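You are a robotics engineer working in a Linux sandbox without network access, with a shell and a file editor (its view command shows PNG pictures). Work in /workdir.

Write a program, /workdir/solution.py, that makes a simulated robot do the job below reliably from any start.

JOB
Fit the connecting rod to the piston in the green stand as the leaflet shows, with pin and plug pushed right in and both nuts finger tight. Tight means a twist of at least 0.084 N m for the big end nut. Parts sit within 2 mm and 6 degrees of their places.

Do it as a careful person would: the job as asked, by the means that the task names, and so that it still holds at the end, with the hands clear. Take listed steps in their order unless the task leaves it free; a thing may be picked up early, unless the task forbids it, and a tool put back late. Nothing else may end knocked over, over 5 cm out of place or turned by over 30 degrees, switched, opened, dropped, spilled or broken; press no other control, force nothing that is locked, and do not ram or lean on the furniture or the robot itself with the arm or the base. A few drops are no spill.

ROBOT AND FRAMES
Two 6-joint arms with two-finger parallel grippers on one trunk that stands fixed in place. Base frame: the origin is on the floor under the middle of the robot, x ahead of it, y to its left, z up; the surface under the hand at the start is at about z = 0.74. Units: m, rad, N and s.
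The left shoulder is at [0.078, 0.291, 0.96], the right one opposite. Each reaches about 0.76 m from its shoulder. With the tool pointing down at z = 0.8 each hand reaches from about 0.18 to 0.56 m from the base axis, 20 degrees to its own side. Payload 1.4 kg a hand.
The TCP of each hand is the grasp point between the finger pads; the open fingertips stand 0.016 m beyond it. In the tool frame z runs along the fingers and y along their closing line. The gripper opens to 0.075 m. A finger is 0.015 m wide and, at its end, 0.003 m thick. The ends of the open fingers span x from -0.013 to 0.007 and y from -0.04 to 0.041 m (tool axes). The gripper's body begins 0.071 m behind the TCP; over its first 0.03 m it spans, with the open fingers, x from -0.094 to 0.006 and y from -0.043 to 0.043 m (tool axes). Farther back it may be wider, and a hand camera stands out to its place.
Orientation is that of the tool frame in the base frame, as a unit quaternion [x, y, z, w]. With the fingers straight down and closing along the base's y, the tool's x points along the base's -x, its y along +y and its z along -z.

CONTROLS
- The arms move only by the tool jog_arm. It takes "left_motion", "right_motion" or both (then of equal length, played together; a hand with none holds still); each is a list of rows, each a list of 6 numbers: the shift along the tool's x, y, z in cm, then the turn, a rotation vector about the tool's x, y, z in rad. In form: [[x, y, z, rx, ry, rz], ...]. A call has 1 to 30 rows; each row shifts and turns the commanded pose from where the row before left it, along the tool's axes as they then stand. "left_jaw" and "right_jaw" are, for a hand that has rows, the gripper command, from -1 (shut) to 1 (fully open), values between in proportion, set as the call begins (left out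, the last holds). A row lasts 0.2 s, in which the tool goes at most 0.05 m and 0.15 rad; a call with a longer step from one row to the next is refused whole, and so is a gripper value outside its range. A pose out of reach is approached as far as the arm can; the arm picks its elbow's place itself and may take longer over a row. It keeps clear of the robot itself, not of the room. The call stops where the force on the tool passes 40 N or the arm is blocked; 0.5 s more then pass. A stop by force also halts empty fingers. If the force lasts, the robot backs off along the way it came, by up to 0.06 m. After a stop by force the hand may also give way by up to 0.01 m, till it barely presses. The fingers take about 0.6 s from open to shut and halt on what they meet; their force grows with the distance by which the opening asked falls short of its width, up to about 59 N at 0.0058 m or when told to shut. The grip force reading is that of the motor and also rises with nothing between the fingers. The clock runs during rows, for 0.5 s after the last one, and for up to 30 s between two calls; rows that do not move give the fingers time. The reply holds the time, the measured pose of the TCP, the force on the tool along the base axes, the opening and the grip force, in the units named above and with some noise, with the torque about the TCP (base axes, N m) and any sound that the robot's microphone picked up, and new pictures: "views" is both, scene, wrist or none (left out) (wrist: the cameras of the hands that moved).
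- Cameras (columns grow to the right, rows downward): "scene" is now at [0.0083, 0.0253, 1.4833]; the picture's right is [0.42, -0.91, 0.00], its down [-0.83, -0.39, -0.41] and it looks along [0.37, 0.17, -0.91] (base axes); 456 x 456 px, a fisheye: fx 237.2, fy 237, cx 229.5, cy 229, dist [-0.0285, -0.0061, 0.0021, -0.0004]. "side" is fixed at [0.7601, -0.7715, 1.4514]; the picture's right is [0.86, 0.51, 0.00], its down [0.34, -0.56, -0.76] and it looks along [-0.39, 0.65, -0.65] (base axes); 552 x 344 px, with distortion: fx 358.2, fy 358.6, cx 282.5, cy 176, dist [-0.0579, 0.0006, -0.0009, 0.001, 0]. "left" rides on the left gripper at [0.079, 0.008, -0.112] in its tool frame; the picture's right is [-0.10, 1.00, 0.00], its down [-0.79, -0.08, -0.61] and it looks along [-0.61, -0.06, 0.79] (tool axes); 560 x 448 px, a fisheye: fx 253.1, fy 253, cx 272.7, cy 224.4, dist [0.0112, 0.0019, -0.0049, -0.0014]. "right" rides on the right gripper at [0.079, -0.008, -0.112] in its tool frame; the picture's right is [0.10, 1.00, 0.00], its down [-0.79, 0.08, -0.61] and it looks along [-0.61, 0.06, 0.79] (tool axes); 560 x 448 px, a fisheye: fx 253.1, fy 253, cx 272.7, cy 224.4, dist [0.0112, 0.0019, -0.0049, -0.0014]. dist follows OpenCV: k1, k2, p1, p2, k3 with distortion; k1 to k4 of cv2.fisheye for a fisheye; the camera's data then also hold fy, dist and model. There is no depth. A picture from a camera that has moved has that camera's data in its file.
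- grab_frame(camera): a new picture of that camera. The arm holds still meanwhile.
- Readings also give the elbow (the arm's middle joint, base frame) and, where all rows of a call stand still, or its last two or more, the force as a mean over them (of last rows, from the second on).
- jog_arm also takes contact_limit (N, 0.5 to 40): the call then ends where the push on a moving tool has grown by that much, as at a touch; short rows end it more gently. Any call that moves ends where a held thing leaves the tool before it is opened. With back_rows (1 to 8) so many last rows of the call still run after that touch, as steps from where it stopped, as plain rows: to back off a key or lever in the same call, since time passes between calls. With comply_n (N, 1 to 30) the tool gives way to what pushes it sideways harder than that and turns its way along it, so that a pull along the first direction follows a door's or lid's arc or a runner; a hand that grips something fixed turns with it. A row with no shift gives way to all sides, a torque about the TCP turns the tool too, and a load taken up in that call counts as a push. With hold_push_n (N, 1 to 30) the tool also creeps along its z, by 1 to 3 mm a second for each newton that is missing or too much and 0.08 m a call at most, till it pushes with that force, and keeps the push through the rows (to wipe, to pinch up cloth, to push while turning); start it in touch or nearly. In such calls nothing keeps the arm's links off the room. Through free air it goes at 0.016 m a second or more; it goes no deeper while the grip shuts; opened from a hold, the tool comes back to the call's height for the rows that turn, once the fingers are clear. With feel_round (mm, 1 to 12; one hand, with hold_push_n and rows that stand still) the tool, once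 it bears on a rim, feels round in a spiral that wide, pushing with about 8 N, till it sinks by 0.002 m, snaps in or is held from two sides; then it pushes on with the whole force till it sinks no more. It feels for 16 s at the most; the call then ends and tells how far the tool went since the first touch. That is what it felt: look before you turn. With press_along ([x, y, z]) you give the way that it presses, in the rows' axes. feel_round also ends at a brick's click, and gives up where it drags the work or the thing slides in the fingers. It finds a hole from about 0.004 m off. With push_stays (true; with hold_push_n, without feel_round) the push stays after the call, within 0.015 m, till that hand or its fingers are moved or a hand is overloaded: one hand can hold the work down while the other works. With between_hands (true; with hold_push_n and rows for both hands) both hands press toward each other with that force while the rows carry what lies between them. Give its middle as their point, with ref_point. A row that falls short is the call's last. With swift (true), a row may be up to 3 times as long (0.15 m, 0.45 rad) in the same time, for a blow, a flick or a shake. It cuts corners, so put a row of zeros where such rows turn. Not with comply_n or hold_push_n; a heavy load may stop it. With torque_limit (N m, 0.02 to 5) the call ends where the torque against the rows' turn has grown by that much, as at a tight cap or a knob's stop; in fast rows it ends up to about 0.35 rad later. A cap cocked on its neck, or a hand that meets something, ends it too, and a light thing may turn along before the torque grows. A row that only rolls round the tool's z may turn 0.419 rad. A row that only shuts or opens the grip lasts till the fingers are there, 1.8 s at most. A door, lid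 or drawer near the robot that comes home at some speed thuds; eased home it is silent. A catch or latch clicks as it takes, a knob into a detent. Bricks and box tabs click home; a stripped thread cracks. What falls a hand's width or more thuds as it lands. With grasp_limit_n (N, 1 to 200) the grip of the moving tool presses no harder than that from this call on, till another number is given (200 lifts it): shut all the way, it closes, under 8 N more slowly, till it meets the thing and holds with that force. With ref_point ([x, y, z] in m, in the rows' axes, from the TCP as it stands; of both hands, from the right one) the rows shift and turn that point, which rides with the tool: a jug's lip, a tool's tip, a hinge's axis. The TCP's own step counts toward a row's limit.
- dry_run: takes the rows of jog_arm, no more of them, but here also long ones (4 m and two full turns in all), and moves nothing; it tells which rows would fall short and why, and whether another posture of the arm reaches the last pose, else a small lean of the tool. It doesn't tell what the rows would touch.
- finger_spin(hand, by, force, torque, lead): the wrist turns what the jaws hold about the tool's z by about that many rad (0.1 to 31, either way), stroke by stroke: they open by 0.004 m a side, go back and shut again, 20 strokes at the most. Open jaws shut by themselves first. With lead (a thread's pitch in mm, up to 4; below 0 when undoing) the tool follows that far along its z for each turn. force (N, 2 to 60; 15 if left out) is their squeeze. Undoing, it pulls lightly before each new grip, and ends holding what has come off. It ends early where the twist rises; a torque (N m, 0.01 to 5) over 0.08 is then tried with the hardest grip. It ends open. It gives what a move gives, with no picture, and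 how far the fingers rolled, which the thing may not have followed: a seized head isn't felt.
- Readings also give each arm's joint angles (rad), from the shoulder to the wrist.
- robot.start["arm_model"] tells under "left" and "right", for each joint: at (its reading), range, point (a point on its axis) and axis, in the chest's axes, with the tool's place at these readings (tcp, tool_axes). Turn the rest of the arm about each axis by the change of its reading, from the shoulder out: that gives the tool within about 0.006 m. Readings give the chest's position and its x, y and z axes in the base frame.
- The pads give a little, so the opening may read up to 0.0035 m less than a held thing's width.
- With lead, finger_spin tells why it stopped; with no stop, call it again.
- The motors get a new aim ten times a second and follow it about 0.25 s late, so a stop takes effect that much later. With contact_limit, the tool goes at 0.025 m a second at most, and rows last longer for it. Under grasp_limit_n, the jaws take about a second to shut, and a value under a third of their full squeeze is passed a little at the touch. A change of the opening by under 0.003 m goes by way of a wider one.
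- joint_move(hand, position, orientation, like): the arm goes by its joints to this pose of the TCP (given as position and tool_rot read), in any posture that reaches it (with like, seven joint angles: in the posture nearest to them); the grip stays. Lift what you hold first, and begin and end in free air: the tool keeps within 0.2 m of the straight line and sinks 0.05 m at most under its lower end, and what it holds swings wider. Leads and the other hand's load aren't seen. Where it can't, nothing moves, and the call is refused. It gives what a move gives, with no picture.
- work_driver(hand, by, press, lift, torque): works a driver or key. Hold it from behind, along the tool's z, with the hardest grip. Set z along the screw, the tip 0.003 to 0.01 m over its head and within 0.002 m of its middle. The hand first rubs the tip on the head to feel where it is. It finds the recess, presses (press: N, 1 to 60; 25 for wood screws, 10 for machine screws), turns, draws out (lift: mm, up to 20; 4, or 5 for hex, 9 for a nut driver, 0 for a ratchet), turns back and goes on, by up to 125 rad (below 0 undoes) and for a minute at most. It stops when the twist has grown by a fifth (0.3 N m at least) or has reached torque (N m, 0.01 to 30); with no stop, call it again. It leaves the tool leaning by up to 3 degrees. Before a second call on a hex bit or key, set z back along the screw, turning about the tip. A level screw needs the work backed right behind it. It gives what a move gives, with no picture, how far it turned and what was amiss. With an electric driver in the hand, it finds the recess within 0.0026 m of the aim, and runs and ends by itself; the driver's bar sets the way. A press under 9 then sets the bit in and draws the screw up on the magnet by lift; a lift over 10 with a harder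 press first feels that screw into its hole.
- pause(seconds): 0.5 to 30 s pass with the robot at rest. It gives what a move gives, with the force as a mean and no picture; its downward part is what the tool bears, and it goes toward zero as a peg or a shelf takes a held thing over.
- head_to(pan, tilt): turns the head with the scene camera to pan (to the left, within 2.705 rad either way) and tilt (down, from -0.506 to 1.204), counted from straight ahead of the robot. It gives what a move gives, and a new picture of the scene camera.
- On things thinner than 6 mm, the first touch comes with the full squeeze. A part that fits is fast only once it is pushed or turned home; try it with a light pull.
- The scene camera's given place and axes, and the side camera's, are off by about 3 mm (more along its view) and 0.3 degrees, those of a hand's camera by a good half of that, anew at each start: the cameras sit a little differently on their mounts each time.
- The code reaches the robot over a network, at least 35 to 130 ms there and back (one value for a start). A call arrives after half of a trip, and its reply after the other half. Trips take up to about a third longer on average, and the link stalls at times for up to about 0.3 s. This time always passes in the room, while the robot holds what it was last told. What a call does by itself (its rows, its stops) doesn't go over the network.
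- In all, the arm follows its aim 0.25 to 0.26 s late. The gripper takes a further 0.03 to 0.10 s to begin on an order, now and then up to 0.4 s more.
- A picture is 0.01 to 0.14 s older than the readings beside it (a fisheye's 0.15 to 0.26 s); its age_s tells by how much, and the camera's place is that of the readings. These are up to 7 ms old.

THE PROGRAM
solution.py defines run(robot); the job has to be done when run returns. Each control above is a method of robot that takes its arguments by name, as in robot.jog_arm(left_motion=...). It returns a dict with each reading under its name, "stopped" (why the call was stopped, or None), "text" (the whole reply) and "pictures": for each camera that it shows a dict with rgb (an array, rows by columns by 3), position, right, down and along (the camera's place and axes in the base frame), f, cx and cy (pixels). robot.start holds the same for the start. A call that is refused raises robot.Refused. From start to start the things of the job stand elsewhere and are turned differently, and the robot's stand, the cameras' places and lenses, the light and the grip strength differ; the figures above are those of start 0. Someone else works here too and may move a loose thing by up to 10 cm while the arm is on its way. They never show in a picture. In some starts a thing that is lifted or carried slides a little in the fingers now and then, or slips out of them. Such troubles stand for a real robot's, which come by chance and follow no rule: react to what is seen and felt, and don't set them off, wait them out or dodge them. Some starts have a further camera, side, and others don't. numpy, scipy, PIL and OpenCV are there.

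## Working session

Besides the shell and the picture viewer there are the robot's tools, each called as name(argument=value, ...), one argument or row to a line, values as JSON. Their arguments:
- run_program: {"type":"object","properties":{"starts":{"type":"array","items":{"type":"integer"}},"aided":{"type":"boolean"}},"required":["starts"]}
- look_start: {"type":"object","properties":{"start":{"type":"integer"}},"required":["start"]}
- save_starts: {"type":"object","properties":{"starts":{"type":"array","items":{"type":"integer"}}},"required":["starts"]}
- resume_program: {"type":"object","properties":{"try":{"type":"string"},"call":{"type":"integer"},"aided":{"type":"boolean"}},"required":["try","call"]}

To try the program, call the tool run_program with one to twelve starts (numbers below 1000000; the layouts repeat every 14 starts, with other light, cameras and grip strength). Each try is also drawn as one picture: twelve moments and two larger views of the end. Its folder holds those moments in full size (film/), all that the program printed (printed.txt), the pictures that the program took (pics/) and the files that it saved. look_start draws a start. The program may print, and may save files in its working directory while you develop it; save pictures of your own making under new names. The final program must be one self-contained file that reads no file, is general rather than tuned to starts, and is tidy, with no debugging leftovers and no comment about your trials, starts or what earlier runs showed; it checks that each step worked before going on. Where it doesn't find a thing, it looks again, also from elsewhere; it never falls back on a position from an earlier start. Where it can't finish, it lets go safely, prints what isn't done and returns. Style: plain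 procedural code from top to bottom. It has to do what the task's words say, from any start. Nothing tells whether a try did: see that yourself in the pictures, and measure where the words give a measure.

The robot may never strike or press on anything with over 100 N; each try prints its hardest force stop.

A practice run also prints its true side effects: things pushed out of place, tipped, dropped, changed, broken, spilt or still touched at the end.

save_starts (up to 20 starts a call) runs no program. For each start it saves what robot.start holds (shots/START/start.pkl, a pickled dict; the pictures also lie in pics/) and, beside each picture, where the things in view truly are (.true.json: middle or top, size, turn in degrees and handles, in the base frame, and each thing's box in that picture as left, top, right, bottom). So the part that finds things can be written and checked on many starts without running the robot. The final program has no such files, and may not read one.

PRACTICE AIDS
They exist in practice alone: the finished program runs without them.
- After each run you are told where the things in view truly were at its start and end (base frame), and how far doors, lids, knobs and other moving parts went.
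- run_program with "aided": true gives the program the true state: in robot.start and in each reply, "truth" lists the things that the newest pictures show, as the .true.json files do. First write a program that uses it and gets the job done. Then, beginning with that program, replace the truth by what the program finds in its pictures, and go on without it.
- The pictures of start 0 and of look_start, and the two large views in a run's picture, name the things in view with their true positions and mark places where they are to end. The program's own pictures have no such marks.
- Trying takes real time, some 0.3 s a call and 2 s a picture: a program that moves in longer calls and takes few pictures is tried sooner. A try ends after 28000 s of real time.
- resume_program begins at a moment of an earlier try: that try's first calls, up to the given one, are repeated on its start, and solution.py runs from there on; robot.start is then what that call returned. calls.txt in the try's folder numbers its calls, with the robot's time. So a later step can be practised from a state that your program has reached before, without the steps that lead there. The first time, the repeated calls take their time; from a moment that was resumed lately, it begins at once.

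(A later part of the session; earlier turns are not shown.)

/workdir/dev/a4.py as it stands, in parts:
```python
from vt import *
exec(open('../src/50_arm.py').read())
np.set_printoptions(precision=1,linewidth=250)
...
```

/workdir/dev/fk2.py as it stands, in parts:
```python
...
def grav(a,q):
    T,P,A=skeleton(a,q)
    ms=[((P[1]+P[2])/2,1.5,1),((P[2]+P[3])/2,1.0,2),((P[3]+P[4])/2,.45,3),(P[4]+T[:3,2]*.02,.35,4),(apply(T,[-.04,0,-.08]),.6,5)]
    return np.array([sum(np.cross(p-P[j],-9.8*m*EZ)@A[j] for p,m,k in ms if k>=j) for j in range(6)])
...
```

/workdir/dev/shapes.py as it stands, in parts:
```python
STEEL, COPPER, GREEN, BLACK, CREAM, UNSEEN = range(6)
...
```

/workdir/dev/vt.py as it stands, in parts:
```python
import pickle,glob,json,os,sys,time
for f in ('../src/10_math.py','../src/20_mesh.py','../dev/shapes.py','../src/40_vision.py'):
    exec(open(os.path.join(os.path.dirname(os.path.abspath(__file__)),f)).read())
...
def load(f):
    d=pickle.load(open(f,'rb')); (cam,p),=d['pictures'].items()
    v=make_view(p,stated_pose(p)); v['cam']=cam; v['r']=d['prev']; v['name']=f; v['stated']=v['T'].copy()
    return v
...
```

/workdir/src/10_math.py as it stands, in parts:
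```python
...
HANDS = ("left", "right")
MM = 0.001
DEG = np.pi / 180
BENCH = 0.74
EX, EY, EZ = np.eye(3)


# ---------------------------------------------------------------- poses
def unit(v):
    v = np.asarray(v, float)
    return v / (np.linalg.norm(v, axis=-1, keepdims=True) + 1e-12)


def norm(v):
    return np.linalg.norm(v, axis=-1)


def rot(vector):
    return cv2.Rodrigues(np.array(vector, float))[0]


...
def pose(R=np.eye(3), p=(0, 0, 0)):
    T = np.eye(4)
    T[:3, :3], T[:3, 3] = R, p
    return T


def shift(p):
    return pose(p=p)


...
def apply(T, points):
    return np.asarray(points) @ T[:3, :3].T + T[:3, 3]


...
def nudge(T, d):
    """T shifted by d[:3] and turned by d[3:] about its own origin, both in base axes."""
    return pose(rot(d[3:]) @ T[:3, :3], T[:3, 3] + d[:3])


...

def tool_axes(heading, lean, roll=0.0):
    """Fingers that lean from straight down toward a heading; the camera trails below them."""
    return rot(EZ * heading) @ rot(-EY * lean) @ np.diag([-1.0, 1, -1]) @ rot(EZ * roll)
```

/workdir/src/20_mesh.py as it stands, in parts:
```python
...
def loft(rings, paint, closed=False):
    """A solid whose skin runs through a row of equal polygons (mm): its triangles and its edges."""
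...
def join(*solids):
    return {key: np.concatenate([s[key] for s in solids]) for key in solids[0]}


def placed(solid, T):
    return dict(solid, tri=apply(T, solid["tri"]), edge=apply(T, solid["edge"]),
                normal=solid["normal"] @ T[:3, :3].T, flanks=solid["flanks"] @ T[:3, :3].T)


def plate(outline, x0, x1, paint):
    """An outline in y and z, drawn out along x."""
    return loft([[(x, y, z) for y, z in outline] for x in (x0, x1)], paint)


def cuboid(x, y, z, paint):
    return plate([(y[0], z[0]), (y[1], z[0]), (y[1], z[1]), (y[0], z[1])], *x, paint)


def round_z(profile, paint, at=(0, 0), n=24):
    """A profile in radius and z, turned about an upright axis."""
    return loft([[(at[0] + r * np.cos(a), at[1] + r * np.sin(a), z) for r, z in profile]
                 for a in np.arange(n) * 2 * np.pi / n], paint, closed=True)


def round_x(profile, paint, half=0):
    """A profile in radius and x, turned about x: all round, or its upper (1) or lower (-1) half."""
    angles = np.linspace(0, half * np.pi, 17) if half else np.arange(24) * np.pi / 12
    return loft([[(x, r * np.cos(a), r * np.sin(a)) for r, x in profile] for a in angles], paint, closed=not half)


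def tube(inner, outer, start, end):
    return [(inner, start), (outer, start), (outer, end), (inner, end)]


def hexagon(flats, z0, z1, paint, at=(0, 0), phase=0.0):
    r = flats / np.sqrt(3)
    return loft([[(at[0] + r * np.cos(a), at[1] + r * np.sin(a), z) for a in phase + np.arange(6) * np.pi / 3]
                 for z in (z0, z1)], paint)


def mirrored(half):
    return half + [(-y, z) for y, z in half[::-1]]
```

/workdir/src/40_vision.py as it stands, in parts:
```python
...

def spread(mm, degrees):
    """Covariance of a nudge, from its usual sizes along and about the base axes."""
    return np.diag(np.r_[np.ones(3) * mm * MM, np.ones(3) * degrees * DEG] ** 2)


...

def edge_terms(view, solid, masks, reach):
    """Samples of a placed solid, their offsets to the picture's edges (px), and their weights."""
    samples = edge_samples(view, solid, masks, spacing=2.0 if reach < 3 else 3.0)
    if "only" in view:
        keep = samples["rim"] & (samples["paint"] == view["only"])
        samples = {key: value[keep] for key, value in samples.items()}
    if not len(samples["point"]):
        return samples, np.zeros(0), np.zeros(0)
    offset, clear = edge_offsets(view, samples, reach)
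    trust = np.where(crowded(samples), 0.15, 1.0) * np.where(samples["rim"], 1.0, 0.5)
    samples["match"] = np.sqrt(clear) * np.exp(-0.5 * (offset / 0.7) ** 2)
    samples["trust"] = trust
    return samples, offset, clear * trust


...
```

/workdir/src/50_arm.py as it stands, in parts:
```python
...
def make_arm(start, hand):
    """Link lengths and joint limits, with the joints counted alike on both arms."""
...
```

```bash
cd /workdir/dev; cat > a5.py <<'E'
from fk2 import *
np.set_printoptions(precision=1,linewidth=250)
st=pickle.load(open('../shots/0/start.pkl','rb'))
rows=[]
for s in (0,14,42,56,70):
    L=pickle.load(open('../runs/006_start%d/log.pkl'%s,'rb'))
    for h in HANDS:
        A=make_arm(st,h); l=[x for x in L if x[0]==h]
        d=np.array([x[2]-x[1] for x in l]); e=np.array([x[2]-x[3] for x in l])*1e3; g=np.array([grav(A,x[3]) for x in l])
        rows.append((d,e,g))
        print(s,h[0],np.array([np.median(e[d[:,j]>.08,j]) for j in range(6)]),np.array([np.median(e[d[:,j]<-.08,j]) for j in range(6)]))
d,e,g=(np.vstack([r[i] for r in rows]) for i in range(3))
for j in range(6):
    k=(np.abs(d[:,j])>.08)&(np.abs(e[:,j])<80); s=np.sign(d[k,j]); X=np.c_[np.ones(k.sum()),s,g[k,j],s*np.abs(g[k,j]),d[k,j]/np.abs(d[k]).max(1)]
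    c=np.linalg.lstsq(X,e[k,j],rcond=None)[0]; print(j,c,(e[k,j]-X@c).std(),g[k,j].mean(),g[k,j].std())
E
python3 a5.py; python3 fk2.py | grep -A7 "'lin', 'tool', 'base'"
```

```text
0 l [ 3.5 18.6 13.2 19.4 12.3 14.1] [ -3.2 -24.9 -22.3 -17.7 -14.2 -12.1]
0 r [ 1.9 22.3  7.2 21.4 11.6 12.6] [ -4.1 -25.8 -20.9 -13.4 -15.5 -11. ]
14 l [ 5.2 21.9 12.6 17.6 13.  11.5] [ -4.9 -21.7 -18.8 -22.  -13.1 -12.9]
14 r [ 0.9 20.2 12.6  7.4 10.2  8.4] [ -4.  -24.6 -17.2 -19.7 -13.7 -10.8]
42 l [ 5.7 17.2 14.1 12.6 13.2 14.3] [ -1.9 -23.1 -17.3 -16.5 -11.2 -10.1]
42 r [ 1.7 18.5  9.  12.5 10.  10.1] [ -5.1 -24.5 -16.5 -15.5 -14.4 -12.8]
56 l [ 5.1 19.4 13.3 19.4 11.9 12.8] [ -4.8 -27.4 -20.1 -17.1 -13.  -11.8]
56 r [ 2.2 20.9 11.6 17.3 14.8 13.1] [ -6.6 -25.9 -17.3 -14.4 -14.5 -12.8]
70 l [ 4.3 23.9 13.1 16.  12.3 10.1] [ -5.9 -20.8 -16.8 -22.4 -13.6 -13.3]
70 r [ 3.3 20.6 10.5 12.  10.8 14.6] [ -1.8 -24.7 -13.  -17.8  -8.7  -9.6]
0 [-0.3  5.7  0.   0.  -6.2] 3.0536715450286525 0.0 0.0
1 [ 0.9  8.1 -0.4  1.8 -4.9] 4.415938093064128 9.355029619725444 1.804116020361111
2 [-2.2 10.1 -0.1  0.9  0.9] 6.207445146461931 4.660365057425412 0.5190747368410406
3 [ 0.3  9.5 -0.7  6.4  2.6] 6.891780668099451 0.8421343315304395 0.3677603198494332
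4 [-0.2  9.5 -5.8 12.5  1.3] 3.2145591122385073 0.009530712950722728 0.21690306555264038
5 [  0.1   9.6 -62.1 -41.7   2.9] 3.718116091045627 -0.0008510350837114727 0.0072066526129901855
l ['off', 'grav', 'gsign', 'dir', 'lin', 'tool', 'base'] [0.4 0.4 0.3 1.8 1.9 1.9] [0.4 0.5 0.3 2.1 2.  1.9]
[[  2.3   1.2  -2.9 -21.9  13.5 -12.9]
 [  0.   17.9   1.    6.   11.8  -2. ]
 [  0.    1.2  -2.9   3.2   0.9  -1.1]
 [ -2.4  -1.1  -0.5  -1.2  -1.5  -1.8]
 [  0.7  -0.8   4.6   0.4   0.   -1.4]
 [  4.   -4.2   7.6   1.9  -0.6 -11. ]
 [-74.9  22.  -10.5   3.3 -25.9   2.3]]
--
r ['off', 'grav', 'gsign', 'dir', 'lin', 'tool', 'base'] [0.4 0.5 0.4 1.5 2.7 2.2] [0.5 0.5 0.4 2.  2.6 2.2]
[[  1.6   2.6  -5.2  20.7  27.8  13.3]
 [  0.   11.6   6.7  -1.1   8.9  -1.7]
 [  0.    2.6  -5.2  20.7   0.5   1.9]
 [ -2.5  -1.5  -0.3  -0.9  -1.   -1.4]
 [  4.5   3.8   7.2  -1.1   0.4  -0.5]
 [  9.3   5.6  17.3  -1.   -0.9  10.8]
 [ 58.9   5.7  -8.2  -3.3 -17.1   1.6]]
```

```bash
cd /workdir; mkdir -p old && cp -r src old/src0 && sed -i "s#'../src/#'../old/src0/#g" dev/vt.py dev/fk2.py dev/a4.py
python3 - <<'E'
s=open('src/10_math.py').read()
s=s.replace('''def rot(vector):
    return cv2.Rodrigues(np.array(vector, float))[0]
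''','''def skew(v):
    return np.cross(np.eye(3), np.asarray(v, float)[..., None, :])


def rot(vector):
    angle, K = norm(vector)[..., None, None], skew(unit(vector))
    return np.eye(3) + np.sin(angle) * K + (1 - np.cos(angle)) * K @ K
''')
s=s.replace('''    T = np.eye(4)
    T[:3, :3], T[:3, 3] = R, p
    return T''','''    T = np.zeros(np.broadcast_shapes(np.shape(R)[:-2], np.shape(p)[:-1]) + (4, 4))
    T[..., :3, :3], T[..., :3, 3], T[..., 3, 3] = R, p, 1
    return T''')
s=s.replace('''    return pose(rot(d[3:]) @ T[:3, :3], T[:3, 3] + d[:3])''','''    return pose(rot(d[..., 3:]) @ T[..., :3, :3], T[..., :3, 3] + d[..., :3])''')
s=s.replace('''    return np.asarray(points) @ T[:3, :3].T + T[:3, 3]''','''    return np.asarray(points) @ T[:3, :3].T + T[:3, 3]''')
s=s.replace('''def shift(p):
    return pose(p=p)
''','''def shift(x=0.0, y=0.0, z=0.0):
    """A shift given in mm."""
    return pose(p=np.array([x, y, z]) * MM)
''')
s=s.replace('''def tool_axes(''','''def carried(lever):
    """Takes a nudge about one point to the same nudge told about a point that lies a lever away."""
    A = np.zeros(lever.shape[:-1] + (6, 6)) + np.eye(6)
    A[..., :3, 3:] = -skew(lever)
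    return A


def both(R):
    """A rotation that acts on both halves of a nudge."""
    return np.block([[R, 0 * R], [0 * R, R]])


def spread(mm, degrees, through=np.eye(6)):
    """Covariance of a nudge, from its usual sizes along and about the axes."""
    root = through * np.r_[np.ones(3) * mm * MM, np.ones(3) * degrees * DEG]
    return root @ root.T


def tool_axes(''')
s=s.replace("EX, EY, EZ = np.eye(3)\n","EX, EY, EZ = np.eye(3)\nSTEEL, COPPER, GREEN, BLACK, CREAM, UNSEEN = range(6)\n")
open('src/10_math.py','w').write(s)
s=open('src/40_vision.py').read()
a=s.index('def spread('); b=s.index('def edge_terms')
s=s[:a]+s[b:]
open('src/40_vision.py','w').write(s)
E
cat > src/30_shapes.py <<'E'
# ---------------------------------------------------------------- the things of the job, in mm
# Each has the axes of the stand when it is fitted: x the way the pin goes in, y from post to post, z up.

BORE_Z, JOINT_Z, CAP_TOP, STUD_TOP, STUD_Y, FACE_X = 45.4, 151.4, 175.3, 191.4, 26.15, -27.2


def arc(radius, z, side):
    return [(-radius * np.cos(a), z + side * radius * np.sin(a)) for a in np.linspace(0, np.pi, 17)]


def stand_mesh():
    pieces = [cuboid((-42.16, 42.16), (-72, 72), (0, 13), GREEN), round_z(tube(29.1, 32.93, 13, 23), CREAM, n=40)]
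    pocket = mirrored([(16.1, 127.2), (16.1, 148.42), (12.7, 148.42), (10.16, 144.2), (10.16, 135.5)])
    for side in (1, -1):
        pieces.append(cuboid((-16.17, 16.17), (side * 33.7, side * 47.43), (13, 148.42), GREEN))
        pieces.append(loft([[(x, side * y, z) for x, z in pocket] for y in (27.5, 33.7)], STEEL))
        pieces += [hexagon(10.08, 13, 19.4, STEEL, (x, side * 60.53)) for x in (-29.23, 29.23)]
    return join(*pieces)


def piston_mesh():
    def wall(radius, side):
        start = np.arcsin(13.08 / radius)
        return [(radius * np.cos(a), side * radius * np.sin(a)) for a in np.linspace(start, np.pi - start, 18)]

    crown = [(np.clip(30.12 * np.cos(a), FACE_X, -FACE_X), 30.12 * np.sin(a)) for a in np.arange(48) * np.pi / 24]
    pieces = [loft([[(x, y, z) for x, y in crown] for z in (14, 55.7)], STEEL),
              placed(round_x(tube(0.01, 9.11, FACE_X - 0.02, FACE_X + 1), STEEL), shift(z=BORE_Z))]
    for side in (1, -1):
        skirt = wall(30.12, side) + wall(26.17, side)[::-1]
        pieces.append(loft([[(x, y, z) for x, y in skirt] for z in (55.6, 67.77)], STEEL))
        pieces.append(plate(mirrored([(12.9, 55.5), (9.13, 58.6)]), side * 10.37, side * 27.17, STEEL))
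    solid = join(*pieces)
    solid["paint"][(np.abs(solid["edge"][..., 2] / MM - 55.6) < 0.2).all(1)] = UNSEEN
    return solid


def rod_mesh():
    big_end = mirrored([(33, 106), (33, 90.3), (21.2, 90.3), (10.15, 79.6)]) + arc(17.23, 106, -1)
    eye = [(8.7, -8.7), (11.4, -8.7), (12.1, -8), (12.1, 8), (11.4, 8.7), (8.7, 8.7)]
    stud = [(0.01, 106), (3.8, 106), (3.8, 145), (2.8, 146), (0.01, 146)]
    return join(plate(big_end, -9.1, 9.1, STEEL), plate(mirrored([(6.28, 9), (9.74, 79.61)]), -5.1, 5.1, STEEL),
                round_x(eye, STEEL), *[round_z(stud, UNSEEN, (0, y), 12) for y in (-STUD_Y, STUD_Y)])


def shell_mesh(half=-1, flange=10.2):
    side = [(14.55, 12.55), (20, 12.55), (20, flange), (16.9, flange)]
    return round_x([(r, -x) for r, x in side] + side[::-1], COPPER, half)


def cap_mesh():
    outline = mirrored([(33, 0), (33, 23.8), (19.34, 23.8), (19.34, 16.5), (9.1, 22.8)]) + arc(16.5, 0, 1)
    holes = [round_z(tube(0.01, 4.56, 22.8, 23.81), STEEL, (0, y), 16) for y in (-STUD_Y, STUD_Y)]
    return join(plate(outline, -9.33, 9.33, STEEL), shell_mesh(1, 9.33), *holes)


def hand_mesh(gap):
    sections = [(13.84, 6.25, -6.37, 3.02), (-15, 8.31, -27.39, 6.15), (-45, 8.57, -45.38, 18.28),
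                (-60, 9.55, -75.78, 23.23)]
    fingers = [loft([[(x, side * (gap / 2 + y), z) for x, y in ((a, 0), (a, thick), (b, 0.6 * thick), (b, 0))]
                     for z, a, b, thick in sections], BLACK) for side in (1, -1)]
    return join(*fingers, cuboid((-94, 2), (-46, 46), (-80, -63), UNSEEN))


MESH = dict(
    stand=stand_mesh(), piston=piston_mesh(), rod=rod_mesh(), shell=shell_mesh(), cap=cap_mesh(),
    pin=round_x([(5.4, -20.5), (7.05, -20.5), (7.9, -19.65), (7.9, 19.65), (7.05, 20.5), (5.4, 20.5)], STEEL),
    plug=round_x([(0.01, -10), (7.7, -10), (8.15, -9.5), (8.15, -3), (4.73, -3), (4.73, 8.5), (3.3, 10), (0.01, 10)],
                 COPPER),
    nut=join(hexagon(13.2, 0, 12.5, BLACK), round_z(tube(0.01, 4.85, 11.5, 12.51), BLACK, n=16)),
    block=join(cuboid((-27.8, 27.8), (-73, 73), (0, 8.8), CREAM),
               *[cuboid((-12.9, 12.9), (y - 1.3, y + 1.3), (8.8, 12.2), CREAM) for y in (-31.3, -60.5)]))

BOXES = dict(
    stand=[((-43, -72, 0), (43, 72, 20)), ((-16.5, 27.5, 0), (16.5, 47.5, 148.5)),
           ((-16.5, -47.5, 0), (16.5, -27.5, 148.5))],
    piston=[((-27.5, -30, 0), (27.5, 30, 68))],
    rod=[((-9, -12, -12), (9, 12, 82)), ((-9.5, -33, 84), (9.5, 33, 106)), ((-4, -30, 106), (4, 30, 146))],
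    shell=[((-12.5, -20, -20), (12.5, 20, 0))], cap=[((-12.5, -33, 0), (12.5, 33, 24))],
    pin=[((-20.5, -8, -8), (20.5, 8, 8))], plug=[((-10, -8, -8), (10, 8, 8))],
    nut=[((-7.5, -6.5, 0), (7.5, 6.5, 12.5))], block=[((-28, -73, 0), (28, 73, 10))])


E
python3 - <<'E'
import json,glob
for s in range(14):
    T={}
    for f in glob.glob('/workdir/shots/%d/pics/*.true.json'%s):
        for t in json.load(open(f))['things']: T[t['name']]=t
    print(s,[(k,t['centre'],t['yaw'],t['tilt'],t['size']) for k,t in T.items() if 'leaf' in k or 'piston' in k][:2], [k for k in T if k not in ('connecting rod','gudgeon pin','pin plug','bearing shell','rod cap','big end nut','engine piston','pin block')])
E
```

```text
0 [('engine piston', [0.57, 0.0, 0.781], -90.0, 0, [0.06, 0.06, 0.054])] []
1 [('engine piston', [0.57, 0.0, 0.781], -90.0, 0, [0.06, 0.06, 0.054])] []
2 [('engine piston', [0.57, 0.1, 0.781], -90.0, 0, [0.06, 0.06, 0.054])] []
3 [('leaflet', [0.482, -0.719, 0.873], -131.0, 0, [0.42, 0.193, 0.265])] ['leaflet']
4 [('engine piston', [0.545, 0.262, 0.781], -45.0, 0, [0.06, 0.06, 0.054])] []
5 [('engine piston', [0.57, 0.0, 0.781], -90.0, 0, [0.06, 0.06, 0.054])] []
6 [] []
7 [('engine piston', [0.62, 0.15, 0.781], -90.0, 0, [0.06, 0.06, 0.054])] []
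8 [('engine piston', [0.57, 0.0, 0.781], -90.0, 0, [0.06, 0.06, 0.054])] []
9 [('engine piston', [0.57, 0.1, 0.781], -90.0, 0, [0.06, 0.06, 0.054])] []
10 [('engine piston', [0.62, -0.05, 0.781], -90.0, 0, [0.06, 0.06, 0.054])] []
11 [] []
12 [('engine piston', [0.57, 0.0, 0.781], -90.0, 0, [0.06, 0.06, 0.054]), ('leaflet', [0.767, -0.306, 0.873], -83.0, 0, [0.42, 0.193, 0.265])] ['leaflet']
13 [('engine piston', [0.57, 0.0, 0.781], -90.0, 0, [0.06, 0.06, 0.054])] []
```

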